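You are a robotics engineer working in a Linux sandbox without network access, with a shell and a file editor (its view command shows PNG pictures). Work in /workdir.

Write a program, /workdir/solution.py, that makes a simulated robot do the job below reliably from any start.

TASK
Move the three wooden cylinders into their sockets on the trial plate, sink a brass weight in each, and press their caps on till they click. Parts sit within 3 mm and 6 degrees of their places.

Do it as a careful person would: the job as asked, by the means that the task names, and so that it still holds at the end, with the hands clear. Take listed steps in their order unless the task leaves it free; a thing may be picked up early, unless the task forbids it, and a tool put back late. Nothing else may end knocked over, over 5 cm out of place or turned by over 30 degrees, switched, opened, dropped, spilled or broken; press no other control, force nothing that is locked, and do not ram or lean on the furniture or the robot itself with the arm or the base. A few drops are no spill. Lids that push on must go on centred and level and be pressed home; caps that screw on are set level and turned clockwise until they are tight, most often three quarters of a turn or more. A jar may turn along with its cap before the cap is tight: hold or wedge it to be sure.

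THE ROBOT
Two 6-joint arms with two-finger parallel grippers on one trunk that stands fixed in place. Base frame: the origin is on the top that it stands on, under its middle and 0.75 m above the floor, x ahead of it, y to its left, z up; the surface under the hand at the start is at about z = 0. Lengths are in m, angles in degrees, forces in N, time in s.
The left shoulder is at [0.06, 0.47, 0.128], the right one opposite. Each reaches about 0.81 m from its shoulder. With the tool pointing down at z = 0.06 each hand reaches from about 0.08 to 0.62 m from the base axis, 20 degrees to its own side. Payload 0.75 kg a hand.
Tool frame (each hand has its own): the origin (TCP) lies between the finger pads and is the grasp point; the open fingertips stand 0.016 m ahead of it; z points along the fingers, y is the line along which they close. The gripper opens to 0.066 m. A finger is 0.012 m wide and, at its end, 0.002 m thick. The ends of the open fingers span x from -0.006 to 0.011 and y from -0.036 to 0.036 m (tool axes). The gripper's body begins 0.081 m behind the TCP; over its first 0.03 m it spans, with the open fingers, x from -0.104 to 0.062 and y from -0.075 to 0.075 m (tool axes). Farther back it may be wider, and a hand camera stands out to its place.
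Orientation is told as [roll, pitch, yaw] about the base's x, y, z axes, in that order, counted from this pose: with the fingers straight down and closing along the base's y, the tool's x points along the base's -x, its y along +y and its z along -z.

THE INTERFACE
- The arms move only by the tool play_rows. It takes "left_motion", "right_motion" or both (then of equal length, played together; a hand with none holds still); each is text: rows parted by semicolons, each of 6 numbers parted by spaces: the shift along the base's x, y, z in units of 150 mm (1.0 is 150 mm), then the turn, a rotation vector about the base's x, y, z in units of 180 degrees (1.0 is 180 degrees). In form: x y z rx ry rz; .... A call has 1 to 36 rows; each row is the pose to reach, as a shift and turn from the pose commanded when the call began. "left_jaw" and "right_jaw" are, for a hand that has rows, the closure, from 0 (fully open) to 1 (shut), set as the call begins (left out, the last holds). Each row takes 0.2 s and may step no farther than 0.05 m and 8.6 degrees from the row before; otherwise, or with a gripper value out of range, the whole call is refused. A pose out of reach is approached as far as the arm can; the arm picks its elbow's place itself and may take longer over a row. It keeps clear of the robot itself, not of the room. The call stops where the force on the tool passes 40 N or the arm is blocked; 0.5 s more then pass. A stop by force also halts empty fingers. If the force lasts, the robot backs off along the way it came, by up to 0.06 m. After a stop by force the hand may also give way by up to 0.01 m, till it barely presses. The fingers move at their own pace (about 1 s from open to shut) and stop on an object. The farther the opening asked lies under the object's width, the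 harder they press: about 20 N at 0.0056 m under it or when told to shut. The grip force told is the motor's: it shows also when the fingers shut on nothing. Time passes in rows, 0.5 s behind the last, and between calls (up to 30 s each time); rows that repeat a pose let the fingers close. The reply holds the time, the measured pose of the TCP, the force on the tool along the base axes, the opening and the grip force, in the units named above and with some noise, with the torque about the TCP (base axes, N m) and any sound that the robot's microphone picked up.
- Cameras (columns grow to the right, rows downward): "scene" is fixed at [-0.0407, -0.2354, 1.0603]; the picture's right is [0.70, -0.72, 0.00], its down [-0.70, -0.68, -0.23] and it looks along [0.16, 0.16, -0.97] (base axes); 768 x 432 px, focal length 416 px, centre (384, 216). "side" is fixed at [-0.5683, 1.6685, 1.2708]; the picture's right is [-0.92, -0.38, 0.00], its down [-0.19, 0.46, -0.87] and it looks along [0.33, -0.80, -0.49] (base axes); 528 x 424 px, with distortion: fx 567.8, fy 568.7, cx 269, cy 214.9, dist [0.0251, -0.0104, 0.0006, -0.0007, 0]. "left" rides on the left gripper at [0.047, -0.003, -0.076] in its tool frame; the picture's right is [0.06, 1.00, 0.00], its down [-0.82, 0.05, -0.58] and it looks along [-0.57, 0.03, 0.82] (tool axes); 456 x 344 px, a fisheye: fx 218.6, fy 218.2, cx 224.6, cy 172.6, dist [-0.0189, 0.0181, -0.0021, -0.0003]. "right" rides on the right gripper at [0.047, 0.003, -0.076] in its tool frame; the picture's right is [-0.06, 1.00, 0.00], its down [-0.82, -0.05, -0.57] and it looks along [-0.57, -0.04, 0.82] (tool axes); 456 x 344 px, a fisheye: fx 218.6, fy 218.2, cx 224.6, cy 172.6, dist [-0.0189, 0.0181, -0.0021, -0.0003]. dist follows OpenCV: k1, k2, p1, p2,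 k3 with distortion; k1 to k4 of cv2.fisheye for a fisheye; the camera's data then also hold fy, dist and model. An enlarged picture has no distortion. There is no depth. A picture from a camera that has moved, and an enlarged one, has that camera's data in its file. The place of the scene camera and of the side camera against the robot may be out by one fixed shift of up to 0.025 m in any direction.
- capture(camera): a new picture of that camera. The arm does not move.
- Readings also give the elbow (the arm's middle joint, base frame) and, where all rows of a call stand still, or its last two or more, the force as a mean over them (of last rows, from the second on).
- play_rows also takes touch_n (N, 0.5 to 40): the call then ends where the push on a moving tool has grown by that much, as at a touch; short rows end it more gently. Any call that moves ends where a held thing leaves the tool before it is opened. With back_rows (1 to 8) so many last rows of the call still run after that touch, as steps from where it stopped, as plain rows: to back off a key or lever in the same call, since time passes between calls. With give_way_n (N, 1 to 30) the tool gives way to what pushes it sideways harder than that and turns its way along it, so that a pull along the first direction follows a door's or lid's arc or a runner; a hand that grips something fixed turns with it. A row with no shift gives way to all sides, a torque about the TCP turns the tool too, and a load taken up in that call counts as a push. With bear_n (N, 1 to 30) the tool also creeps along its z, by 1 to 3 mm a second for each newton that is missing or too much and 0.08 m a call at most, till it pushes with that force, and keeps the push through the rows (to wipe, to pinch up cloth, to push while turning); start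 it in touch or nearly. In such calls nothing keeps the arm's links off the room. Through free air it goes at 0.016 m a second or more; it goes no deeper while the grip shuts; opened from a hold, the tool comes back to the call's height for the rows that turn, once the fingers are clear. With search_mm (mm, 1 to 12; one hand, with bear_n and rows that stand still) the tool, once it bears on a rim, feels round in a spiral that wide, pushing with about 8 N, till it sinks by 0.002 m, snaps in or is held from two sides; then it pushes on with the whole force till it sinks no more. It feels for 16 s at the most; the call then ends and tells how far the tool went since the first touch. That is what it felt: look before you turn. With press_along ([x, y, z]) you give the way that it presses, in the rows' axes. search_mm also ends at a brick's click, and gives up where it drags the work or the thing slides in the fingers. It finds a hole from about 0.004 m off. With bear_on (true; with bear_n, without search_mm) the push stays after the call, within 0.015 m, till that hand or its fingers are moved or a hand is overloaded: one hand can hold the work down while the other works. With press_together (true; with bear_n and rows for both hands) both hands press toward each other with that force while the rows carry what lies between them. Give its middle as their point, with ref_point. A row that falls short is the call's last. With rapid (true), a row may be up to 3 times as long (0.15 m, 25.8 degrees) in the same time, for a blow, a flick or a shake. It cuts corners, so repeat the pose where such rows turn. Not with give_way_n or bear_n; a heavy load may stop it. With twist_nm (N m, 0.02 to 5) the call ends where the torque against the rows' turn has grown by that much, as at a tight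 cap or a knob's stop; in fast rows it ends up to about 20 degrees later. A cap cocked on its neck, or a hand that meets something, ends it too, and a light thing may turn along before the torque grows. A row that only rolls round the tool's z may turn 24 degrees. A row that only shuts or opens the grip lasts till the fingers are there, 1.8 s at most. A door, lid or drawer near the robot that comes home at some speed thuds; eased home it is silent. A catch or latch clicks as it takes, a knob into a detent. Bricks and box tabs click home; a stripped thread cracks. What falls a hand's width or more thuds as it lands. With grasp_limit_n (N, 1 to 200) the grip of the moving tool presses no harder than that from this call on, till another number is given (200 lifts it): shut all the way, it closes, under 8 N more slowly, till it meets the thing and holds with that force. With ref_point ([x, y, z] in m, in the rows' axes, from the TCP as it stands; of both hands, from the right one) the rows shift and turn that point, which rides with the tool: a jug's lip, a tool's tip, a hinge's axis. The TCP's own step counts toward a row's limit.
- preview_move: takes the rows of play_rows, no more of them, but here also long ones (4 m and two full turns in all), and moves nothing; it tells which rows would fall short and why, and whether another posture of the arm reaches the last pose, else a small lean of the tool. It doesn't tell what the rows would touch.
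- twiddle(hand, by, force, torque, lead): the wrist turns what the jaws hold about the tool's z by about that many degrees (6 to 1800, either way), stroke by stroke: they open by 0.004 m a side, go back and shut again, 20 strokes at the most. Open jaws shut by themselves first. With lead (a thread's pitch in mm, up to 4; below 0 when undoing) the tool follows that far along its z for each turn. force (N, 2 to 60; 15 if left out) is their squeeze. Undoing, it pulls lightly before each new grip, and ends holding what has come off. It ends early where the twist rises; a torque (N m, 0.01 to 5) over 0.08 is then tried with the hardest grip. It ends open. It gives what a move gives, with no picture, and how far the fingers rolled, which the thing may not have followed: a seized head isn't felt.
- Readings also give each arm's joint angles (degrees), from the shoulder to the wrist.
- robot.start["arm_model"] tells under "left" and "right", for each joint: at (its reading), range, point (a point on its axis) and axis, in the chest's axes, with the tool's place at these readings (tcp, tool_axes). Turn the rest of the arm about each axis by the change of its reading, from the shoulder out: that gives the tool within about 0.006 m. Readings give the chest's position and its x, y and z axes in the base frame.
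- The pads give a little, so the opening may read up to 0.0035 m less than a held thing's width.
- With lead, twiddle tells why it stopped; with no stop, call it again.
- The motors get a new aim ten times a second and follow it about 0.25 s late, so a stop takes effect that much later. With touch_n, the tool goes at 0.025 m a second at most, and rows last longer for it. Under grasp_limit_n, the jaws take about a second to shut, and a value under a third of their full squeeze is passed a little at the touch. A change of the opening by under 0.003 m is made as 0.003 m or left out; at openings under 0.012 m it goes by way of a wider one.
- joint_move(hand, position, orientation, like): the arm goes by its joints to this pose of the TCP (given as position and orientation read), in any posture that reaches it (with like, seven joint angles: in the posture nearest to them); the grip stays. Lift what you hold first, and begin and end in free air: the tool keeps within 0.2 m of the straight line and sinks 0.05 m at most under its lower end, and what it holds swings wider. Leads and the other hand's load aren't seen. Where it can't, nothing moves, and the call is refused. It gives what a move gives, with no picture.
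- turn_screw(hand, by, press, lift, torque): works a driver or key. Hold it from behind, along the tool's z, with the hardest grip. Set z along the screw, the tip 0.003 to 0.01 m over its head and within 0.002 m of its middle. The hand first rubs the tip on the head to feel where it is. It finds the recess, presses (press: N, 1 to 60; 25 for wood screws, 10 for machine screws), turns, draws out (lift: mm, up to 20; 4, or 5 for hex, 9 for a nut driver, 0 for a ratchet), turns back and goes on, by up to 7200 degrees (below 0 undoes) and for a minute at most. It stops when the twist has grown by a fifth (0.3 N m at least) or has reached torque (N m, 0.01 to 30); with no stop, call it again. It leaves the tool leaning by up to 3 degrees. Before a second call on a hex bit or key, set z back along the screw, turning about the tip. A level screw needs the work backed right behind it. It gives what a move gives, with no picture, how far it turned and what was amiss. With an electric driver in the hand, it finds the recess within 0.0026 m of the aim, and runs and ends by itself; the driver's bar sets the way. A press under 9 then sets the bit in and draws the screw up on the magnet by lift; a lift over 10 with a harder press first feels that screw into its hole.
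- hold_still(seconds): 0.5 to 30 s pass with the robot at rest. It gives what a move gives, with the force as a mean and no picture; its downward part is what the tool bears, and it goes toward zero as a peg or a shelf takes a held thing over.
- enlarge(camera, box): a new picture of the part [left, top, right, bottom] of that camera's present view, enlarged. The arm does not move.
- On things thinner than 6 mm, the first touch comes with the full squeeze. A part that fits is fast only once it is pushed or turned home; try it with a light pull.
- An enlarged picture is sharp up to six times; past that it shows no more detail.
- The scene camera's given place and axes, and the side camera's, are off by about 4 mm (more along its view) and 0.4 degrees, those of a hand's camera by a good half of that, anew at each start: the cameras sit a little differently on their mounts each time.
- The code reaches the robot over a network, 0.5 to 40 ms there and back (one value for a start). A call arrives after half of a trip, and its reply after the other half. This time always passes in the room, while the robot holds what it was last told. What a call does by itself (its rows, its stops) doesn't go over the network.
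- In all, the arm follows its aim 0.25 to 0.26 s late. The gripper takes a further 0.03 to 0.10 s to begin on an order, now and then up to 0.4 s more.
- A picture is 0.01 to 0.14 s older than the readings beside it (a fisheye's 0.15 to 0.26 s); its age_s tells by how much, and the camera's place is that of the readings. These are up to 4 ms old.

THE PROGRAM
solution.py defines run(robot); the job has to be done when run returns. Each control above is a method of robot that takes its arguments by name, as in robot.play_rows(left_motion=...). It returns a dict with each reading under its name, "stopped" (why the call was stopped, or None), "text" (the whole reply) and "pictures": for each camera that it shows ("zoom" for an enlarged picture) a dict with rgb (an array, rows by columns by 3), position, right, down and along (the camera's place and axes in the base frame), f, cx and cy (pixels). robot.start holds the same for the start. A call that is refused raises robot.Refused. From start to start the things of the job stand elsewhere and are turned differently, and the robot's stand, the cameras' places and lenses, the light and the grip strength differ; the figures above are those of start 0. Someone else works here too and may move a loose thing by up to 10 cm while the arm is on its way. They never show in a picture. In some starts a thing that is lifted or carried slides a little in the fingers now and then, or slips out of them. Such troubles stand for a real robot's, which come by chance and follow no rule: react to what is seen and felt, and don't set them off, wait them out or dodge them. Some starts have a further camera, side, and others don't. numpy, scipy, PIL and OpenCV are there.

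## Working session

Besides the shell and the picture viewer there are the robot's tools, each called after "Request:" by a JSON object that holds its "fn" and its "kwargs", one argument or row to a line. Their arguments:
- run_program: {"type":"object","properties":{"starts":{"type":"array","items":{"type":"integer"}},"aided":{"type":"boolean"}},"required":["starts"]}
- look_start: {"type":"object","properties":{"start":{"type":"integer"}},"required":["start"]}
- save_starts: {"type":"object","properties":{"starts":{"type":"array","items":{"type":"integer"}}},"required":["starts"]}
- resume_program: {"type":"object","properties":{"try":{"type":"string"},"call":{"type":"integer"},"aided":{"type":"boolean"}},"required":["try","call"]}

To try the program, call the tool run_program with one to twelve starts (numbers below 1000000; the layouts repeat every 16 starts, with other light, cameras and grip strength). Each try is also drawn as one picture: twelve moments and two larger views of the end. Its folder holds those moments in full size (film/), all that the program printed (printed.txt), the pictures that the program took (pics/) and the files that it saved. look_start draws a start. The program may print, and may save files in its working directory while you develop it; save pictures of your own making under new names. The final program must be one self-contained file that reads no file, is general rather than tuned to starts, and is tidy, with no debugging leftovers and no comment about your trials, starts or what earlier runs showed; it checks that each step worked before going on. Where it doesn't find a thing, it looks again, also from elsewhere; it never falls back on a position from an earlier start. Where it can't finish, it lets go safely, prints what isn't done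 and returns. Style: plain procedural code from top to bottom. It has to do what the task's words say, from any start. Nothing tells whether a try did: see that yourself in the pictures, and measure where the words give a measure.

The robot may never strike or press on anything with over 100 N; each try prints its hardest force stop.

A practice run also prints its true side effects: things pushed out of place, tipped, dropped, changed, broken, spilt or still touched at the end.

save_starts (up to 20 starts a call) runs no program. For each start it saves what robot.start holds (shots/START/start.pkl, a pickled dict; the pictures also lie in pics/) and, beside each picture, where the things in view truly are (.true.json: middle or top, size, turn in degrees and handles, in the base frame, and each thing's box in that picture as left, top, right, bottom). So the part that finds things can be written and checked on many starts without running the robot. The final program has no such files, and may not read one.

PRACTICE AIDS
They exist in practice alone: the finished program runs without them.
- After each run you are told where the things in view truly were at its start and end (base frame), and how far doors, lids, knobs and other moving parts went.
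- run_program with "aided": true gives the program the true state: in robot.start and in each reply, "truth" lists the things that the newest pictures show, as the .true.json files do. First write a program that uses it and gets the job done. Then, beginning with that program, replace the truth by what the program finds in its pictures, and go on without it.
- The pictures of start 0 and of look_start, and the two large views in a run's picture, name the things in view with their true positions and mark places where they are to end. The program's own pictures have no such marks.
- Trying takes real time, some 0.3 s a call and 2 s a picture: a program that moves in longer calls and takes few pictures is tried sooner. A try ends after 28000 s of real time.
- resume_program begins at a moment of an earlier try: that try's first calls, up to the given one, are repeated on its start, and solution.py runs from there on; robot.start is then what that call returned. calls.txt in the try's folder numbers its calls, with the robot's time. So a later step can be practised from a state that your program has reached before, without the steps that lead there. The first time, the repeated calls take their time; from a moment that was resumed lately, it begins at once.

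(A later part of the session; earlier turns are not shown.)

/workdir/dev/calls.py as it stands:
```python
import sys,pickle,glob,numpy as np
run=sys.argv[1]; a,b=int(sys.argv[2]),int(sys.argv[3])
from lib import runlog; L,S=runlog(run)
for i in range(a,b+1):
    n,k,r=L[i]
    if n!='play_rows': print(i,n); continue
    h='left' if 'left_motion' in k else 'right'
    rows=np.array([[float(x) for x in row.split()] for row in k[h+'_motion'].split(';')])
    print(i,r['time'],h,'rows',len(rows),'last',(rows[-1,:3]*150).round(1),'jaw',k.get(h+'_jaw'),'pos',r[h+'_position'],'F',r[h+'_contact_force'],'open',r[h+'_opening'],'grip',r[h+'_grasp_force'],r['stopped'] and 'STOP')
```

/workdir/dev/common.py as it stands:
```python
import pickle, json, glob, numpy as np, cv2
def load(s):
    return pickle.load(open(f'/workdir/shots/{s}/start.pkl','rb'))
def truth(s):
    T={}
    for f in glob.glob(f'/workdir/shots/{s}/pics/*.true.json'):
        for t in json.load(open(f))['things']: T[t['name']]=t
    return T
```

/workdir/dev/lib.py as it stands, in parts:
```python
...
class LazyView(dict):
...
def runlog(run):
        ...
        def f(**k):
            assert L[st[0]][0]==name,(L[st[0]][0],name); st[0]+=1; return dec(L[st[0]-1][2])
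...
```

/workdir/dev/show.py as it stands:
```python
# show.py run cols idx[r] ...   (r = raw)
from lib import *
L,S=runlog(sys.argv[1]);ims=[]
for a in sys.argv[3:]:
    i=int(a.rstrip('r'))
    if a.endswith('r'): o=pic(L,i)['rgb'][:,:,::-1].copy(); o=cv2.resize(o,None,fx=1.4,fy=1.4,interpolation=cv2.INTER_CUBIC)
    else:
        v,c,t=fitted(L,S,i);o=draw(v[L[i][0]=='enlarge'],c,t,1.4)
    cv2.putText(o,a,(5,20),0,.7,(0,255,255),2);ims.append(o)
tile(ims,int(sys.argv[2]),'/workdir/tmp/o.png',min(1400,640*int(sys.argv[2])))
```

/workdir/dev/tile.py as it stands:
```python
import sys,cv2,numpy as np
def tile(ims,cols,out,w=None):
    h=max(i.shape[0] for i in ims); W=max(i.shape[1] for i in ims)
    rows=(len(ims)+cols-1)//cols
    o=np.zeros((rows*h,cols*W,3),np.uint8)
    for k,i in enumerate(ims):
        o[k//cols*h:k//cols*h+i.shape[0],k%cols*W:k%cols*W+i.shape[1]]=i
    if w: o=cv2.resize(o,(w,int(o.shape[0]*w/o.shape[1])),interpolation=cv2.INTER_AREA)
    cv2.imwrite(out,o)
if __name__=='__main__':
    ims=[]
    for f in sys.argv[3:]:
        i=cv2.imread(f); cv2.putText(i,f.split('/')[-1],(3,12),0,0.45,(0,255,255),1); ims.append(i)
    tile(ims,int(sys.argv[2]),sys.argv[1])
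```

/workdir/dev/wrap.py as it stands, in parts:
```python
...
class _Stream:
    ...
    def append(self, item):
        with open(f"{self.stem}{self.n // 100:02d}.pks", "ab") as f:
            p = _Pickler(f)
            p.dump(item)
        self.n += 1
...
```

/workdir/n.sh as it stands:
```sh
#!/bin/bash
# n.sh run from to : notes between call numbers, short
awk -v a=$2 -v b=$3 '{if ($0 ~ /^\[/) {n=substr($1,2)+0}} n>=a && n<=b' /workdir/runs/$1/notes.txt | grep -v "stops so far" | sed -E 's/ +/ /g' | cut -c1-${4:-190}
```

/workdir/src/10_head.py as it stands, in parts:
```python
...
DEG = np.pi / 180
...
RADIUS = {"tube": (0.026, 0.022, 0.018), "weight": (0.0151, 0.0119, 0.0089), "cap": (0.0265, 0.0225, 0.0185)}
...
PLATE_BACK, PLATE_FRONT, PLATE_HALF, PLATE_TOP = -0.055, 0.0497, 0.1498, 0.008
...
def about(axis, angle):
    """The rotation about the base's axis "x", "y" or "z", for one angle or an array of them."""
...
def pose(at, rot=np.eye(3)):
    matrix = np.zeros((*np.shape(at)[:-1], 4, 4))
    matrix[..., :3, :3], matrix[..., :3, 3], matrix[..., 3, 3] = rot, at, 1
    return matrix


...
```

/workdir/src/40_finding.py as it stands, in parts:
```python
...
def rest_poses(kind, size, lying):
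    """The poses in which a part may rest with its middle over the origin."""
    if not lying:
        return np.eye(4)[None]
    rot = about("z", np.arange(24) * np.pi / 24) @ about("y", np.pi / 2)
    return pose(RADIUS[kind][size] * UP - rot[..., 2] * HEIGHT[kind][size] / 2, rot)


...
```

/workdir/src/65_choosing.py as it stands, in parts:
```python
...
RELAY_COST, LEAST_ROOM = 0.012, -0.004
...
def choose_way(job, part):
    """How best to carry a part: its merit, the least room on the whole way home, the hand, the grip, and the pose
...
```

Request:
{"fn": "run_program", "kwargs": {
  "starts": [208,209,210,211,212,213,214,215,5008,5011,5014,5016],
  "aided": true
}}

```text
start 208: the program ran to its end; ended at 589 s after 566 calls; force stops 0; side effects: none; picture: runs/021_start208/film.png
truly, at the start (base frame, m): tall wooden cylinder middle [0.129, -0.349, 0.09], turned -64.0 degrees; large brass weight middle [0.103, -0.072, 0.026], turned -41.0 degrees; medium wooden cylinder middle [0.32, 0.143, 0.075], turned 144.0 degrees; medium brass weight middle [0.21, -0.238, 0.026], turned -126.0 degrees; short wooden cylinder middle [0.134, 0.33, 0.06], turned 67.0 degrees; small brass weight middle [0.1, -0.142, 0.026], turned -132.0 degrees; large cylinder cap middle [0.242, -0.342, 0.016], turned 7.0 degrees; medium cylinder cap middle [0.092, 0.046, 0.016], turned -11.0 degrees; small cylinder cap middle [0.268, -0.228, 0.016], turned 144.0 degrees; leaflet middle [0.503, 0.034, 0.133], turned -91.0 degrees; sticky notes middle [0.545, -0.52, 0.005], turned -102.0 degrees
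truly, at the end (base frame, m): tall wooden cylinder middle [0.214, 0.075, 0.098], turned -174.0 degrees; large brass weight middle [0.214, 0.075, 0.176], turned 55.0 degrees; medium wooden cylinder middle [0.215, -0.021, 0.083], turned 123.0 degrees; medium brass weight middle [0.215, -0.022, 0.146], turned -82.0 degrees; short wooden cylinder middle [0.216, -0.115, 0.068], turned -122.0 degrees; small brass weight middle [0.216, -0.115, 0.116], turned -138.0 degrees; large cylinder cap middle [0.214, 0.075, 0.19], turned 26.0 degrees; medium cylinder cap middle [0.215, -0.021, 0.16], turned 33.0 degrees; small cylinder cap middle [0.216, -0.115, 0.13], turned -178.0 degrees; notebook middle [0.505, 0.48, 0.007], turned -84.0 degrees; sticky notes middle [0.545, -0.52, 0.005], turned -102.0 degrees
Trouble: stopped in row 7 (left hand): the held thing left the tool; the commanded pose is now the measured one
Trouble: the small cap is not where it was
All three cylinders are in their sockets, weighted and capped.
END real 1189 cpu 42 MB 221

start 209: the program ran to its end; ended at 559 s after 534 calls; force stops 0; side effects: none; picture: runs/021_start209/film.png
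truly, at the start (base frame, m): tall wooden cylinder middle [0.3, -0.245, 0.09], turned 148.0 degrees; large brass weight middle [0.292, 0.081, 0.026], turned 106.0 degrees; medium wooden cylinder middle [0.225, 0.258, 0.075], turned -36.0 degrees; medium brass weight middle [0.384, -0.284, 0.026], turned 19.0 degrees; short wooden cylinder middle [0.356, 0.311, 0.06], turned -57.0 degrees; small brass weight middle [0.071, -0.188, 0.026], turned -112.0 degrees; large cylinder cap middle [0.15, -0.283, 0.016], turned -159.0 degrees; medium cylinder cap middle [-0.015, 0.199, 0.016], turned 78.0 degrees; small cylinder cap middle [0.006, -0.15, 0.016], turned 34.0 degrees; leaflet middle [0.506, -0.004, 0.133], turned -88.0 degrees
truly, at the end (base frame, m): tall wooden cylinder middle [0.215, 0.074, 0.098], turned -144.0 degrees; large brass weight middle [0.394, 0.143, 0.015], turned -178.0 degrees; medium wooden cylinder middle [0.216, -0.021, 0.083], turned -55.0 degrees; medium brass weight middle [0.216, -0.02, 0.146], turned 32.0 degrees; short wooden cylinder middle [0.216, -0.114, 0.068], turned -40.0 degrees; small brass weight middle [0.215, -0.114, 0.116], turned -132.0 degrees; large cylinder cap middle [0.15, -0.283, 0.016], turned -159.0 degrees; medium cylinder cap middle [-0.015, 0.199, 0.016], turned 78.0 degrees; small cylinder cap middle [0.006, -0.15, 0.016], turned 34.0 degrees; notebook middle [0.505, 0.48, 0.007], turned -84.0 degrees; sticky notes middle [0.545, -0.52, 0.005], turned -102.0 degrees; oil can middle [0.545, 0.72, 0.093], turned -75.0 degrees
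Trouble: stopped in row 3 (left hand): the held thing left the tool; the commanded pose is now the measured one
Trouble: the large weight is out of reach
Trouble: the large weight is out of reach
Trouble: the large weight is out of reach
Trouble: the large weight is out of reach
Trouble: the large weight is out of reach
Trouble: the large weight is out of reach
Trouble: the large weight is out of reach
Trouble: the large weight is out of reach
Trouble: the large weight is out of reach
Trouble: the large weight is out of reach
Not done: the large weight is not in its place; the large cap is not in its place; the medium cap is not in its place; the small cap is not in its place
END real 1349 cpu 155 MB 221

start 210: the program ran to its end; ended at 547 s after 538 calls; force stops 0; side effects: none; picture: runs/021_start210/film.png
truly, at the start (base frame, m): tall wooden cylinder middle [0.189, -0.136, 0.09], turned 24.0 degrees; large brass weight middle [0.405, 0.346, 0.026], turned -65.0 degrees; medium wooden cylinder middle [0.05, 0.189, 0.075], turned 143.0 degrees; medium brass weight middle [0.01, -0.325, 0.026], turned 33.0 degrees; short wooden cylinder middle [0.163, 0.298, 0.06], turned -142.0 degrees; small brass weight middle [0.326, -0.365, 0.026], turned -106.0 degrees; large cylinder cap middle [0.132, -0.003, 0.016], turned -21.0 degrees; medium cylinder cap middle [0.314, 0.271, 0.016], turned -92.0 degrees; small cylinder cap middle [0.322, -0.239, 0.016], turned -178.0 degrees; leaflet middle [0.486, -0.014, 0.133], turned -96.0 degrees
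truly, at the end (base frame, m): tall wooden cylinder middle [0.265, 0.124, 0.098], turned 40.0 degrees; large brass weight middle [0.266, 0.123, 0.176], turned -107.0 degrees; medium wooden cylinder middle [0.265, 0.029, 0.083], turned 168.0 degrees; medium brass weight middle [0.265, 0.03, 0.146], turned 116.0 degrees; short wooden cylinder middle [0.266, -0.064, 0.068], turned -168.0 degrees; small brass weight middle [0.266, -0.063, 0.116], turned -63.0 degrees; large cylinder cap middle [0.265, 0.124, 0.19], turned 43.0 degrees; medium cylinder cap middle [0.265, 0.029, 0.16], turned -120.0 degrees; small cylinder cap middle [0.266, -0.064, 0.13], turned -156.0 degrees; notebook middle [0.555, 0.53, 0.007], turned -84.0 degrees
All three cylinders are in their sockets, weighted and capped.
END real 1175 cpu 35 MB 221

start 211: the program ran to its end; ended at 596 s after 596 calls; force stops 0; side effects: none; picture: runs/021_start211/film.png
truly, at the start (base frame, m): tall wooden cylinder middle [0.323, -0.375, 0.09], turned 158.0 degrees; large brass weight middle [0.201, 0.29, 0.026], turned 10.0 degrees; medium wooden cylinder middle [0.409, -0.071, 0.075], turned 19.0 degrees; medium brass weight middle [0.425, -0.203, 0.026], turned -148.0 degrees; short wooden cylinder middle [0.426, 0.282, 0.06], turned 92.0 degrees; small brass weight middle [0.435, -0.158, 0.026], turned 21.0 degrees; large cylinder cap middle [0.108, -0.281, 0.016], turned -22.0 degrees; medium cylinder cap middle [0.341, 0.253, 0.016], turned 145.0 degrees; small cylinder cap middle [0.189, -0.347, 0.016], turned 79.0 degrees; notebook middle [0.605, 0.48, 0.007], turned -84.0 degrees; leaflet middle [0.567, -0.1, 0.133], turned -88.0 degrees; oil can middle [0.645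, 0.72, 0.093], turned -75.0 degrees
truly, at the end (base frame, m): tall wooden cylinder middle [0.316, 0.075, 0.098], turned -117.0 degrees; large brass weight middle [0.316, 0.075, 0.176], turned 2.0 degrees; medium wooden cylinder middle [0.315, -0.02, 0.083], turned 36.0 degrees; medium brass weight middle [0.316, -0.02, 0.146], turned -154.0 degrees; short wooden cylinder middle [0.315, -0.114, 0.068], turned 11.0 degrees; small brass weight middle [0.315, -0.114, 0.116], turned 128.0 degrees; large cylinder cap middle [0.316, 0.075, 0.19], turned 4.0 degrees; medium cylinder cap middle [0.315, -0.02, 0.16], turned 120.0 degrees; small cylinder cap middle [0.315, -0.114, 0.13], turned 60.0 degrees
Trouble: the large cap is not where it was
All three cylinders are in their sockets, weighted and capped.
END real 1218 cpu 39 MB 221

start 212: the program ran to its end; ended at 550 s after 531 calls; force stops 0; side effects: none; picture: runs/021_start212/film.png
truly, at the start (base frame, m): tall wooden cylinder middle [0.219, -0.16, 0.09], turned -123.0 degrees; large brass weight middle [0.336, 0.271, 0.026], turned -46.0 degrees; medium wooden cylinder middle [0.379, 0.19, 0.075], turned 84.0 degrees; medium brass weight middle [0.475, -0.363, 0.026], turned 104.0 degrees; short wooden cylinder middle [0.482, 0.193, 0.06], turned 178.0 degrees; small brass weight middle [0.37, -0.244, 0.026], turned -167.0 degrees; large cylinder cap middle [0.196, 0.056, 0.016], turned 69.0 degrees; medium cylinder cap middle [0.108, 0.074, 0.016], turned -43.0 degrees; small cylinder cap middle [0.385, -0.487, 0.016], turned 75.0 degrees; leaflet middle [0.584, -0.096, 0.133], turned -87.0 degrees
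truly, at the end (base frame, m): tall wooden cylinder middle [0.316, 0.074, 0.098], turned -81.0 degrees; large brass weight middle [0.315, 0.075, 0.176], turned -66.0 degrees; medium wooden cylinder middle [0.316, -0.02, 0.083], turned 65.0 degrees; medium brass weight middle [0.315, -0.019, 0.146], turned 112.0 degrees; short wooden cylinder middle [0.316, -0.115, 0.068], turned 131.0 degrees; small brass weight middle [0.316, -0.115, 0.116], turned -148.0 degrees; large cylinder cap middle [0.316, 0.074, 0.19], turned 154.0 degrees; medium cylinder cap middle [0.316, -0.02, 0.16], turned -135.0 degrees; small cylinder cap middle [0.316, -0.115, 0.13], turned 132.0 degrees
All three cylinders are in their sockets, weighted and capped.
END real 1160 cpu 34 MB 220

start 213: the program ran to its end; ended at 574 s after 561 calls; force stops 0; side effects: none; picture: runs/021_start213/film.png
truly, at the start (base frame, m): tall wooden cylinder middle [0.243, -0.398, 0.09], turned -1.0 degrees; large brass weight middle [0.265, 0.219, 0.026], turned 24.0 degrees; medium wooden cylinder middle [0.173, -0.024, 0.075], turned 127.0 degrees; medium brass weight middle [0.281, -0.266, 0.026], turned 167.0 degrees; short wooden cylinder middle [0.392, 0.113, 0.06], turned -100.0 degrees; small brass weight middle [0.31, -0.308, 0.026], turned 109.0 degrees; large cylinder cap middle [0.412, -0.35, 0.016], turned 165.0 degrees; medium cylinder cap middle [0.422, 0.024, 0.016], turned 109.0 degrees; small cylinder cap middle [0.451, -0.175, 0.016], turned 4.0 degrees; notebook middle [0.605, 0.43, 0.007], turned -84.0 degrees; oil can middle [0.645, 0.67, 0.093], turned -75.0 degrees; leaflet middle [0.611, -0.053, 0.133], turned -89.0 degrees; sticky notes middle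 [0.645, -0.57, 0.005], turned -102.0 degrees; scrap tray middle [0.335, 0.83, 0.013], turned -90.0 degrees
truly, at the end (base frame, m): tall wooden cylinder middle [0.315, 0.025, 0.098], turned 84.0 degrees; large brass weight middle [0.314, 0.025, 0.176], turned 16.0 degrees; medium wooden cylinder middle [0.316, -0.069, 0.083], turned 108.0 degrees; medium brass weight middle [0.316, -0.069, 0.146], turned 102.0 degrees; short wooden cylinder middle [0.316, -0.164, 0.068], turned -134.0 degrees; small brass weight middle [0.315, -0.164, 0.116], turned 127.0 degrees; large cylinder cap middle [0.315, 0.025, 0.19], turned -134.0 degrees; medium cylinder cap middle [0.316, -0.069, 0.16], turned 136.0 degrees; small cylinder cap middle [0.316, -0.164, 0.13], turned 17.0 degrees
All three cylinders are in their sockets, weighted and capped.
END real 1185 cpu 40 MB 220

start 214: the program ran to its end; ended at 674 s after 665 calls; force stops 0; side effects: none; picture: runs/021_start214/film.png
truly, at the start (base frame, m): tall wooden cylinder middle [0.132, -0.021, 0.09], turned -130.0 degrees; large brass weight middle [0.418, 0.042, 0.026], turned 149.0 degrees; medium wooden cylinder middle [0.405, 0.166, 0.075], turned 179.0 degrees; medium brass weight middle [0.158, -0.306, 0.026], turned -130.0 degrees; short wooden cylinder middle [0.068, 0.121, 0.06], turned 158.0 degrees; small brass weight middle [0.336, -0.219, 0.026], turned -109.0 degrees; large cylinder cap middle [0.438, -0.171, 0.016], turned -25.0 degrees; medium cylinder cap middle [0.287, 0.341, 0.016], turned -135.0 degrees; small cylinder cap middle [0.342, -0.482, 0.016], turned -36.0 degrees; leaflet middle [0.6, -0.006, 0.133], turned -91.0 degrees
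truly, at the end (base frame, m): tall wooden cylinder middle [0.314, 0.075, 0.098], turned -105.0 degrees; large brass weight middle [0.314, 0.074, 0.176], turned -149.0 degrees; medium wooden cylinder middle [0.316, -0.02, 0.083], turned 121.0 degrees; medium brass weight middle [0.316, -0.02, 0.146], turned 153.0 degrees; short wooden cylinder middle [0.315, -0.114, 0.068], turned 123.0 degrees; small brass weight middle [0.316, -0.115, 0.116], turned -109.0 degrees; large cylinder cap middle [0.314, 0.075, 0.19], turned 20.0 degrees; medium cylinder cap middle [0.316, -0.02, 0.16], turned -176.0 degrees; small cylinder cap middle [0.315, -0.114, 0.13], turned 20.0 degrees
Trouble: the medium cap is not where it was
All three cylinders are in their sockets, weighted and capped.
END real 1442 cpu 82 MB 221

start 215: the program ran to its end; ended at 626 s after 628 calls; force stops 0; side effects: none; picture: runs/021_start215/film.png
truly, at the start (base frame, m): tall wooden cylinder middle [0.325, -0.448, 0.09], turned 11.0 degrees; large brass weight middle [0.24, 0.168, 0.026], turned -110.0 degrees; medium wooden cylinder middle [0.423, 0.215, 0.075], turned 23.0 degrees; medium brass weight middle [0.148, 0.035, 0.026], turned -24.0 degrees; short wooden cylinder middle [0.172, 0.341, 0.06], turned 49.0 degrees; small brass weight middle [0.279, -0.319, 0.026], turned -107.0 degrees; large cylinder cap middle [0.338, -0.335, 0.016], turned 169.0 degrees; medium cylinder cap middle [0.451, 0.024, 0.016], turned -67.0 degrees; small cylinder cap middle [0.153, -0.266, 0.016], turned -180.0 degrees; leaflet middle [0.596, -0.027, 0.133], turned -90.0 degrees
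truly, at the end (base frame, m): tall wooden cylinder middle [0.315, 0.074, 0.098], turned 96.0 degrees; large brass weight middle [0.314, 0.075, 0.176], turned -164.0 degrees; medium wooden cylinder middle [0.315, -0.019, 0.083], turned -6.0 degrees; medium brass weight middle [0.315, -0.02, 0.146], turned -17.0 degrees; short wooden cylinder middle [0.316, -0.115, 0.068], turned 25.0 degrees; small brass weight middle [0.316, -0.114, 0.116], turned -45.0 degrees; large cylinder cap middle [0.315, 0.074, 0.19], turned -121.0 degrees; medium cylinder cap middle [0.315, -0.019, 0.16], turned -61.0 degrees; small cylinder cap middle [0.316, -0.115, 0.13], turned 153.0 degrees
Trouble: stopped in row 6 (left hand): the held thing left the tool; the commanded pose is now the measured one
All three cylinders are in their sockets, weighted and capped.
END real 1279 cpu 39 MB 221

start 5008: the program ran to its end; ended at 573 s after 553 calls; force stops 0; side effects: none; picture: runs/021_start5008/film.png
truly, at the start (base frame, m): tall wooden cylinder middle [0.129, -0.349, 0.09], turned -64.0 degrees; large brass weight middle [0.103, -0.072, 0.026], turned -41.0 degrees; medium wooden cylinder middle [0.32, 0.143, 0.075], turned 144.0 degrees; medium brass weight middle [0.21, -0.238, 0.026], turned -126.0 degrees; short wooden cylinder middle [0.134, 0.33, 0.06], turned 67.0 degrees; small brass weight middle [0.1, -0.142, 0.026], turned -132.0 degrees; large cylinder cap middle [0.242, -0.342, 0.016], turned 7.0 degrees; medium cylinder cap middle [0.092, 0.046, 0.016], turned -11.0 degrees; small cylinder cap middle [0.268, -0.228, 0.016], turned 144.0 degrees; leaflet middle [0.503, 0.034, 0.133], turned -91.0 degrees; sticky notes middle [0.545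, -0.52, 0.005], turned -102.0 degrees
truly, at the end (base frame, m): tall wooden cylinder middle [0.215, 0.075, 0.098], turned -145.0 degrees; large brass weight middle [0.215, 0.076, 0.176], turned 54.0 degrees; medium wooden cylinder middle [0.216, -0.021, 0.083], turned 121.0 degrees; medium brass weight middle [0.216, -0.021, 0.146], turned -82.0 degrees; short wooden cylinder middle [0.215, -0.114, 0.068], turned 22.0 degrees; small brass weight middle [0.215, -0.115, 0.116], turned -139.0 degrees; large cylinder cap middle [0.215, 0.075, 0.19], turned 25.0 degrees; medium cylinder cap middle [0.216, -0.021, 0.16], turned 23.0 degrees; small cylinder cap middle [0.215, -0.114, 0.13], turned 162.0 degrees; notebook middle [0.505, 0.48, 0.007], turned -84.0 degrees; sticky notes middle [0.545, -0.52, 0.005], turned -102.0 degrees
All three cylinders are in their sockets, weighted and capped.
END real 1156 cpu 37 MB 221

start 5011: the program ran to its end; ended at 575 s after 576 calls; force stops 0; side effects: none; picture: runs/021_start5011/film.png
truly, at the start (base frame, m): tall wooden cylinder middle [0.323, -0.375, 0.09], turned 158.0 degrees; large brass weight middle [0.201, 0.29, 0.026], turned 10.0 degrees; medium wooden cylinder middle [0.409, -0.071, 0.075], turned 19.0 degrees; medium brass weight middle [0.425, -0.203, 0.026], turned -148.0 degrees; short wooden cylinder middle [0.426, 0.282, 0.06], turned 92.0 degrees; small brass weight middle [0.435, -0.158, 0.026], turned 21.0 degrees; large cylinder cap middle [0.108, -0.281, 0.016], turned -22.0 degrees; medium cylinder cap middle [0.341, 0.253, 0.016], turned 145.0 degrees; small cylinder cap middle [0.189, -0.347, 0.016], turned 79.0 degrees; notebook middle [0.605, 0.48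, 0.007], turned -84.0 degrees; oil can middle [0.645, 0.72, 0.093], turned -75.0 degrees; leaflet middle [0.567, -0.1, 0.133], turned -88.0 degrees
truly, at the end (base frame, m): tall wooden cylinder middle [0.315, 0.074, 0.098], turned -118.0 degrees; large brass weight middle [0.315, 0.074, 0.176], turned 2.0 degrees; medium wooden cylinder middle [0.316, -0.02, 0.083], turned 30.0 degrees; medium brass weight middle [0.316, -0.021, 0.146], turned -156.0 degrees; short wooden cylinder middle [0.315, -0.114, 0.068], turned 10.0 degrees; small brass weight middle [0.315, -0.114, 0.116], turned 57.0 degrees; large cylinder cap middle [0.315, 0.074, 0.19], turned -1.0 degrees; medium cylinder cap middle [0.316, -0.02, 0.16], turned 120.0 degrees; small cylinder cap middle [0.315, -0.114, 0.13], turned 65.0 degrees
All three cylinders are in their sockets, weighted and capped.
END real 1234 cpu 39 MB 221

start 5014: the program ran to its end; ended at 621 s after 600 calls; force stops 0; side effects: none; picture: runs/021_start5014/film.png
truly, at the start (base frame, m): tall wooden cylinder middle [0.132, -0.021, 0.09], turned -130.0 degrees; large brass weight middle [0.418, 0.042, 0.026], turned 149.0 degrees; medium wooden cylinder middle [0.405, 0.166, 0.075], turned 179.0 degrees; medium brass weight middle [0.158, -0.306, 0.026], turned -130.0 degrees; short wooden cylinder middle [0.068, 0.121, 0.06], turned 158.0 degrees; small brass weight middle [0.336, -0.219, 0.026], turned -109.0 degrees; large cylinder cap middle [0.438, -0.171, 0.016], turned -25.0 degrees; medium cylinder cap middle [0.287, 0.341, 0.016], turned -135.0 degrees; small cylinder cap middle [0.342, -0.482, 0.016], turned -36.0 degrees; leaflet middle [0.6, -0.006, 0.133], turned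 -91.0 degrees; sticky notes middle [0.645, -0.52, 0.005], turned -102.0 degrees
truly, at the end (base frame, m): tall wooden cylinder middle [0.314, 0.075, 0.098], turned -105.0 degrees; large brass weight middle [0.315, 0.075, 0.176], turned -148.0 degrees; medium wooden cylinder middle [0.315, -0.019, 0.083], turned 132.0 degrees; medium brass weight middle [0.314, -0.019, 0.146], turned 152.0 degrees; short wooden cylinder middle [0.315, -0.114, 0.068], turned 122.0 degrees; small brass weight middle [0.315, -0.115, 0.116], turned -109.0 degrees; large cylinder cap middle [0.314, 0.075, 0.19], turned 31.0 degrees; medium cylinder cap middle [0.315, -0.019, 0.16], turned 163.0 degrees; small cylinder cap middle [0.315, -0.114, 0.13], turned 21.0 degrees
Trouble: the medium cap is not where it was
All three cylinders are in their sockets, weighted and capped.
END real 1234 cpu 42 MB 221

start 5016: the program ran to its end; ended at 603 s after 586 calls; force stops 0; side effects: none; picture: runs/021_start5016/film.png
truly, at the start (base frame, m): tall wooden cylinder middle [0.378, -0.023, 0.09], turned -143.0 degrees; large brass weight middle [0.457, 0.315, 0.026], turned -101.0 degrees; medium wooden cylinder middle [0.302, 0.305, 0.075], turned 93.0 degrees; medium brass weight middle [0.389, -0.198, 0.026], turned -79.0 degrees; short wooden cylinder middle [0.166, 0.315, 0.06], turned 20.0 degrees; small brass weight middle [0.332, -0.199, 0.026], turned -155.0 degrees; large cylinder cap middle [0.285, -0.373, 0.016], turned -150.0 degrees; medium cylinder cap middle [0.174, 0.14, 0.016], turned -82.0 degrees; small cylinder cap middle [0.092, -0.296, 0.016], turned -173.0 degrees; leaflet middle [0.556, 0.011, 0.133], turned -90.0 degrees
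truly, at the end (base frame, m): tall wooden cylinder middle [0.265, 0.124, 0.098], turned -93.0 degrees; large brass weight middle [0.266, 0.124, 0.176], turned -139.0 degrees; medium wooden cylinder middle [0.264, 0.03, 0.083], turned 63.0 degrees; medium brass weight middle [0.265, 0.03, 0.146], turned -53.0 degrees; short wooden cylinder middle [0.265, -0.064, 0.068], turned -22.0 degrees; small brass weight middle [0.266, -0.064, 0.116], turned -118.0 degrees; large cylinder cap middle [0.265, 0.124, 0.19], turned -70.0 degrees; medium cylinder cap middle [0.264, 0.03, 0.16], turned -75.0 degrees; small cylinder cap middle [0.265, -0.064, 0.13], turned 52.0 degrees; notebook middle [0.555, 0.53, 0.007], turned -84.0 degrees
All three cylinders are in their sockets, weighted and capped.
END real 1251 cpu 43 MB 221
```

```bash
cd /workdir; for s in 209 214; do grep -E "==|TROUBLE|left:|map |plate |END" runs/021_start$s/notes.txt | cut -c1-170 | grep -v "left: seated True support .... home True" | head -17; done
```

```text
[4 6s] plate [ 0.22   0.008 -0.   ] 0.97 leaflet [0.416 0.016 0.   ]
[20 20s] map t2[-4. -4.] t1[-5. -4.] t0[-9. -5.] w0[-6. -4.] w2[-8. -3.] w1[-9. -5.] c0[-9. -3.] c2[-8. -3.] c1[-6. -3.] missing []
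[21 20s] == medium cylinder left tilt 10 room 30 from [0.22  0.254 0.075] [ 0. -0.  1.] relay None
[79 78s] == large cylinder right tilt 10 room 30 from [ 0.291 -0.25   0.09 ] [-0. -0.  1.] relay (array([0.11, 0.  , 0.  ]), array([0., 0., 1.]))
[115 121s]   left: seated False support 0.97 home False clicked False
[116 121s] == large cylinder left tilt 10 room 30 from [ 0.109 -0.001  0.09 ] [0. 0. 1.] relay None
[166 171s] == small cylinder left tilt 10 room 28 from [0.352 0.307 0.06 ] [ 0. -0.  1.] relay (array([ 0.32, -0.01,  0.  ]), array([0., 0., 1.]))
[202 209s]   left: seated False support 1.00 home False clicked False
[203 209s] == small cylinder right tilt 5 room 29 from [ 0.322 -0.008  0.06 ] [-0.  0.  1.] relay None
[251 258s] == medium weight right tilt 10 room 29 from [ 0.375 -0.289  0.026] [-0. -0.  1.] relay None
[290 295s] == small weight right tilt 10 room 30 from [ 0.063 -0.191  0.026] [ 0. -0.  1.] relay None
[331 332s] == large weight left tilt 45 room 28 from [0.286 0.077 0.025] [-0. -0.  1.] relay (array([0.08, 0.15, 0.  ]), array([0., 0., 1.]))
[348 357s] TROUBLE stopped in row 3 (left hand): the held thing left the tool; the commanded pose is now the measured one
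[352 360s]   left: seated False support 0.00 home False clicked False
[372 374s] == large weight left tilt 90 room -1013 from [0.388 0.139 0.015] [-0.  1.  0.] relay None
[372 374s] TROUBLE the large weight is out of reach
[389 391s] == large weight left tilt 90 room -1014 from [0.389 0.139 0.015] [-0.  1.  0.] relay None
[4 7s] plate [ 0.328  0.002 -0.   ] 0.96 leaflet [0.52  0.016 0.   ]
[20 21s] map t1[-3. -4.] t0[-3. -5.] t2[-2. -5.] w1[-2. -4.] w0[-3. -5.] w2[-2. -4.] c2[-3. -5.] c0[-2. -5.] c1[-1. -4.] missing []
[21 21s] == large cylinder left tilt 10 room 30 from [ 0.129 -0.026  0.09 ] [-0. -0.  1.] relay None
[82 82s] == small cylinder right tilt 20 room 30 from [0.066 0.116 0.06 ] [-0. -0.  1.] relay None
[135 140s] == medium cylinder left tilt -10 room 30 from [0.402 0.162 0.075] [-0. -0.  1.] relay (array([0.18, 0.03, 0.  ]), array([0., 0., 1.]))
[171 184s]   left: seated False support 1.00 home False clicked False
[172 184s] == medium cylinder right tilt 10 room 30 from [0.18  0.032 0.075] [-0.  0.  1.] relay None
[230 244s] == small weight right tilt 10 room 30 from [ 0.334 -0.223  0.026] [-0. -0.  1.] relay None
[272 282s] == medium weight right tilt 15 room 29 from [ 0.156 -0.31   0.026] [-0. -0.  1.] relay None
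[315 324s] == large weight left tilt 30 room 28 from [0.415 0.037 0.025] [-0.  0.  1.] relay None
[358 370s] == small cap right tilt 10 room 30 from [ 0.339 -0.487  0.016] [-0.  0.  1.] relay None
[431 440s] == medium cap left tilt 20 room 25 from [0.286 0.337 0.016] [-0. -0.  1.] relay None
[436 450s] TROUBLE the medium cap is not where it was
[440 454s]   left: seated False support 0.03 home False clicked False
[512 509s] == medium cap left tilt 20 room 25 from [0.374 0.368 0.016] [-0. -0.  1.] relay None
[571 566s] == large cap right tilt 10 room 30 from [ 0.436 -0.176  0.016] [-0.  0.  1.] relay (array([ 0.18, -0.03,  0.  ]), array([0., 0., 1.]))
[612 616s]   left: seated False support 0.87 home False clicked False
```

View /workdir/runs/021_start209/film.png

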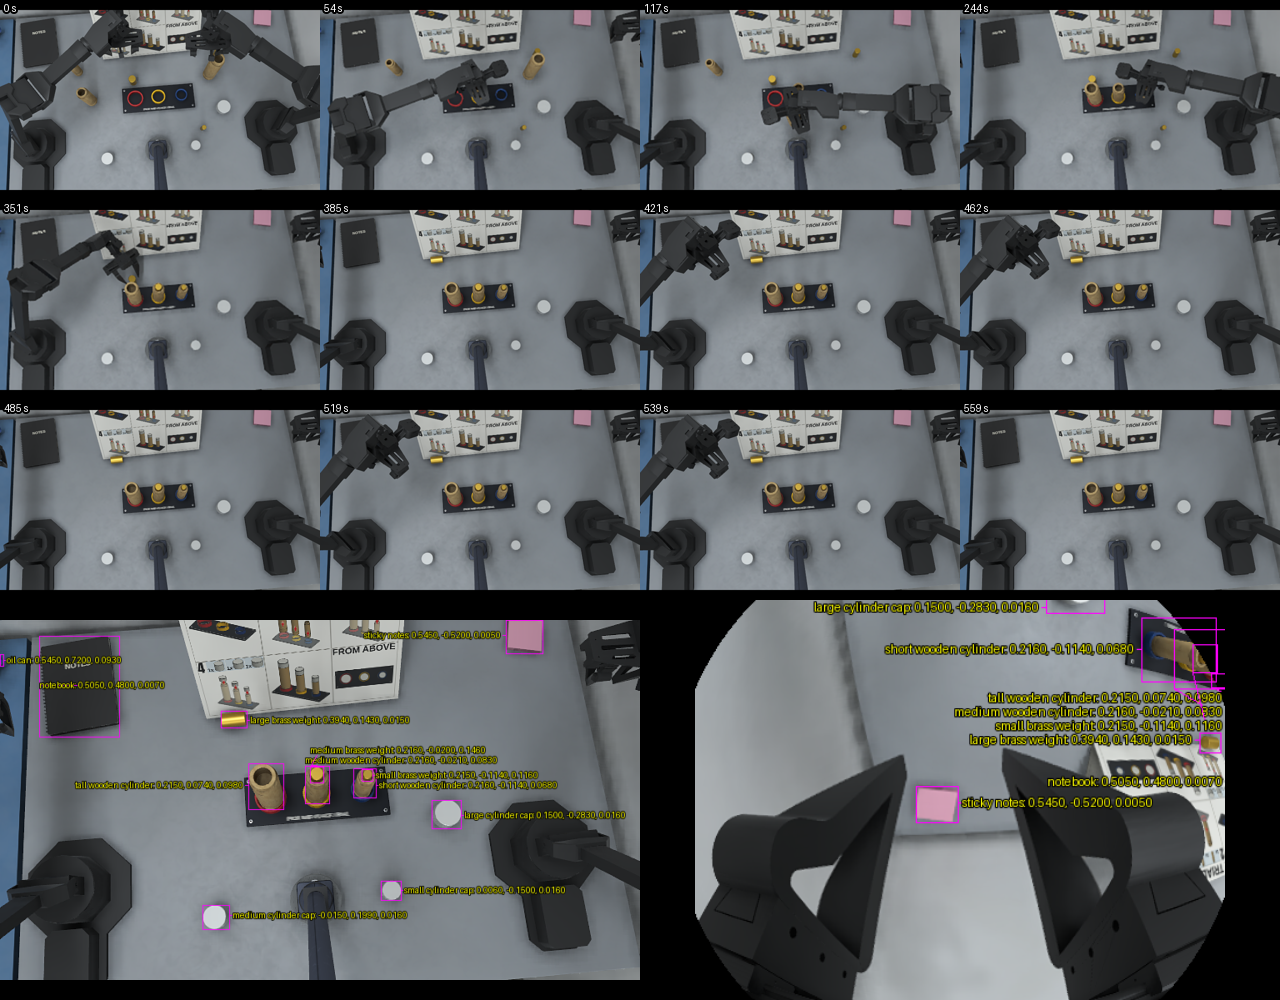

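```bash
cd /workdir/dev; ../n.sh 021_start209 331 353; python calls.py 021_start209 344 352 | cut -c1-170; for r in 021_start208 021_start215; do n=$(grep -m1 STOPPED ../runs/$r/notes.txt | sed -E 's/^\[([0-9]+).*/\1/'); grep "==" ../runs/$r/notes.txt | awk -v n=$n '{if (substr($1,2)+0<n) l=$0; else if(!d){print l; print $0; d=1}}' | cut -c1-120; python calls.py $r $((n-1)) $((n+1)) | cut -c1-170; done; python show.py 021_start209 3 335 340 352 2>&1 | tail -1; ls ../runs/021_start209/film
```

```text
[331 332s] == large weight left tilt 45 room 28 from [0.286 0.077 0.025] [-0. -0. 1.] relay (array([0.08, 0.15, 0. ]), array([0., 0., 1.]))
[331 332s] travel right to [ 0.28 -0.47 0.32] room [38. 38. 83.]
[334 339s] travel left to [0.291 0.079 0.097] room [79. 32. 32.]
[336 345s] look [ 1.1 -1.2 -0.2] [ 0.6 -0.1 -0. ] p:0.74/257 t2:0.50/2 t1:0.96/75 t0:0.94/95 w0:0.84/121 w1:0.69/16 c2:1.00/9 c1:0.90/21
[336 345s] pick off [ 4.9 -3.5 -45.1 -3.7 -1.7 0.6]
[339 348s] look [-0.1 0.4 -0.1] [ 0. -0. 0.] p:0.69/207 t1:0.96/76 t0:0.96/79 w0:0.86/133 w1:0.80/15 c2:1.00/9 c1:1.00/3
[339 348s] pick off [ 0.9 -0.8 1.1 -0.4 0.1 0. ]
[341 350s] look [ 0.1 -0.2 0.3] [ 0.1 -0.1 0. ] p:0.62/110 t1:0.95/76 t0:0.98/51 w0:0.49/158 w1:0.71/14 c2:0.89/9
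[341 350s] pick off [ 0.8 -1.3 -1. -0.3 -0.1 0.2]
[344 353s] opening 0.0297 for 0.0302
[346 354s] look [ 0.1 -0.2 -0.2] [-0.1 0.1 -0.1] p:0.83/208 t2:1.00/8 t1:0.90/41 t0:0.95/55 w0:0.83/139 w1:0.62/13 c1:0.86/14 grip [ 2.2 0.6 16.4] [-48.9 0.6]
[347 354s] travel left to [0.084 0.16 0.096] room [33. 33. 45.]
[348 357s] STOPPED stopped in row 3 (left hand): the held thing left the tool; the commanded pose is now the measured one
[348 357s] TROUBLE stopped in row 3 (left hand): the held thing left the tool; the commanded pose is now the measured one
[352 360s] look [-0.8 0.9 -0.4] [-0. 0.2 0.2] p:0.91/222 t2:0.50/2 t1:0.72/78 t0:0.97/115 w0:0.00/86 w1:0.94/18 c2:1.00/5 c1:0.79/14
[352 360s] left: seated False support 0.00 home False clicked False
[353 360s] spot weight [0.29 0.123] left 0.00
344 352.7 left rows 1 last [0. 0. 0.] jaw None pos [0.2978, 0.0794, 0.0474] F [-0.2, 0.2, 0.8] open 0.0297 grip 23.1 None
345 354.4 left rows 6 last [ 0.7 -2.2 62.6] jaw None pos [0.2987, 0.079, 0.0955] F [0.7, -0.6, -10.1] open 0.0297 grip 23.2 None
346 capture
347 capture
348 356.9 left rows 11 last [-205.4   96.4  -14.3] jaw None pos [0.2999, 0.1285, 0.1215] F [-0.2, 0.6, 0.2] open 0.0 grip 16.5 STOP
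349 358.4 left rows 2 last [0. 0. 0.] jaw 0.20909090909090922 pos [0.2999, 0.1285, 0.1215] F [-0.9, 0.7, -1.0] open 0.0521 grip 0.0 None
350 359.1 left rows 1 last [0. 0. 0.] jaw None pos [0.3, 0.1285, 0.1216] F [-0.7, 0.7, 0.5] open 0.0521 grip 0.0 None
351 360.3 left rows 3 last [-0.9 -3.2  6.3] jaw None pos [0.3018, 0.1256, 0.1233] F [8.4, -6.5, -1.4] open 0.0521 grip 0.0 None
352 capture
[111 120s] == large cylinder left tilt 20 room 30 from [0.329 0.003 0.09 ] [-0. -0.  1.] relay None
[131 147s] == large cylinder left tilt 15 room 30 from [0.33  0.006 0.09 ] [0. 0. 1.] relay None
125 140.4 left rows 1 last [0. 0. 0.] jaw None pos [0.3327, 0.0057, 0.1601] F [0.3, -0.3, -1.0] open 0.0514 grip 31.9 None
126 142.4 left rows 7 last [ 0.7 -1.5 66.1] jaw None pos [0.3335, 0.0036, 0.2203] F [4.9, -7.6, 3.2] open 0.0 grip 23.2 STOP
127 144.5 left rows 2 last [0. 0. 0.] jaw 0.0 pos [0.3337, 0.0041, 0.2181] F [5.3, -8.5, 4.4] open 0.0658 grip 0.1 None
[264 272s] == large weight left tilt 10 room 29 from [0.235 0.163 0.025] [-0.  0.  1.] relay None
[284 296s] == large weight left tilt 10 room 29 from [0.243 0.158 0.026] [-0. -0.  1.] relay None
278 290.4 left rows 1 last [0. 0. 0.] jaw None pos [0.2374, 0.161, 0.0469] F [-0.3, -1.5, 0.0] open 0.0297 grip 27.2 None
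279 292.6 left rows 6 last [ 2.2 -3.  61.4] jaw None pos [0.2377, 0.1593, 0.1011] F [-1.1, 0.2, 1.0] open 0.0 grip 17.1 STOP
280 294.1 left rows 2 last [0. 0. 0.] jaw 0.20909090909090922 pos [0.2382, 0.1597, 0.101] F [-1.6, 2.1, -0.5] open 0.0521 grip 0.0 None
IndexError: list index out of range
00_0s.png
01_54s.png
02_117s.png
03_244s.png
04_351s.png
05_385s.png
06_421s.png
07_462s.png
08_485s.png
09_519s.png
10_539s.png
11_559s.png
```

```bash
cd /workdir/dev; cat t27.py; cat > t38.py <<'E'
# feasibility of lying parts that rolled against the leaflet or the plate
from lib import *
rng=np.random.default_rng(1);ok=n=0;t0=time.time();out=[]
for run in ['021_start%d'%s for s in (208,209,210,211,212,213)]:
    L,S=runlog(run)
    for kind in RADIUS:
        job,(part,),_=[s for s in S if s[0]=='choose_way' and s[2][1][0]['kind']==kind][3][2]
        for where in ('leaflet','plate'):
            r=part['radius']
            if where=='leaflet': f=job['leaflet']@pose((-r*np.tan(31.6*DEG),rng.uniform(-.2,.2),0),about('z',np.pi/2))
            else: f=job['plate']['pose']@pose((rng.choice([PLATE_FRONT+.85*r,PLATE_BACK-.85*r]),rng.uniform(-.15,.15),0),about('z',np.pi/2))
            part['pose']=f@rest_poses(kind,part['size'],True)[0]
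            w=choose_way(job,part);out.append(f"{kind[0]}{part['size']}{where[0]}:{w['room']*1e3:.0f}{'E' if abs(w['grip'][1,2])>.5 else ''}");n+=1;ok+=w['room']>LEAST_ROOM
    print(run,*out,flush=True);out=[]
print(ok,n,time.time()-t0)
E
timeout 550 python t38.py
```

```text
from lib import *
import copy
from multiprocessing import Pool
J=pickle.load(open('/workdir/tmp/layouts.pkl','rb'))
def case(n):
    g=np.random.default_rng(n); job=copy.deepcopy(J[n%16]); kind=sys.argv[1]; size=int(g.integers(3))
    for k in RADIUS:
        for s in range(3):
            if list(RADIUS).index(k)<list(RADIUS).index(kind) or k==kind and s!=size and g.random()<.5:
                p=find_part(job,k,s);p.update(pose=pose(seat_place(p,host_of(job,p))),placed=True)
    p=find_part(job,kind,size);a,b=p['pose'][:3,3],socket_place(job['plate'],size)
    ob=obstacles_round(job,'left',p,False)
    while 1:
        at=(a+(b-a)*g.random()**2*.7+g.normal(0,.03,3))*[1,1,0]
        q=dict(p,pose=pose(at)@rest_poses(kind,size,True)[g.integers(24)])
        if g.random()<.5: q=end_for_end(q)
        if len(sys.argv)>3: q=end_for_end(dict(p,pose=pose(at)))
        ax=carry(q['pose'],np.outer(np.linspace(0,p['height'],8),UP))
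        if distance_to(ob,ax).min()>p['radius'] and off_plate(job['plate'],ax).min()>p['radius']*.8: break
    p['pose']=q['pose'];return job,p
def one(n):
    job,p=case(n);t=time.time();w=choose_way(job,p)
    return n,p['size'],w['room'],w['merit'],w['relay'] is not None and is_lying(w['relay']),np.arctan2(-w['grip'][0,2],-w['grip'][2,2])/DEG,time.time()-t,middle_of(p)
if __name__=='__main__':
    R=Pool(2).map(one,range(int(sys.argv[2])),1)
    print(' '.join(f"{r[0]}/{r[1]}:{r[2]*1e3:.0f}{'L'*int(r[4])}@{r[5]:.0f}" for r in R)); print('ok',np.mean([r[2]>0 for r in R]),'time',np.mean([r[6] for r in R]),max(r[6] for r in R))
021_start208 t0l:-1014 t0p:1 w2l:-1020 w2p:-1011 c0l:-1014 c0p:-94Traceback (most recent call last):
  File "/workdir/dev/t38.py", line 7, in <module>
    job,(part,),_=[s for s in S if s[0]=='choose_way' and s[2][1][0]['kind']==kind][3][2]
                  ~~~~~~~~~~~~~~~~~~~~~~~~~~~~~~~~~~~~~~~~~~~~~~~~~~~~~~~~~~~~~~~~~^^^
IndexError: list index out of range
```

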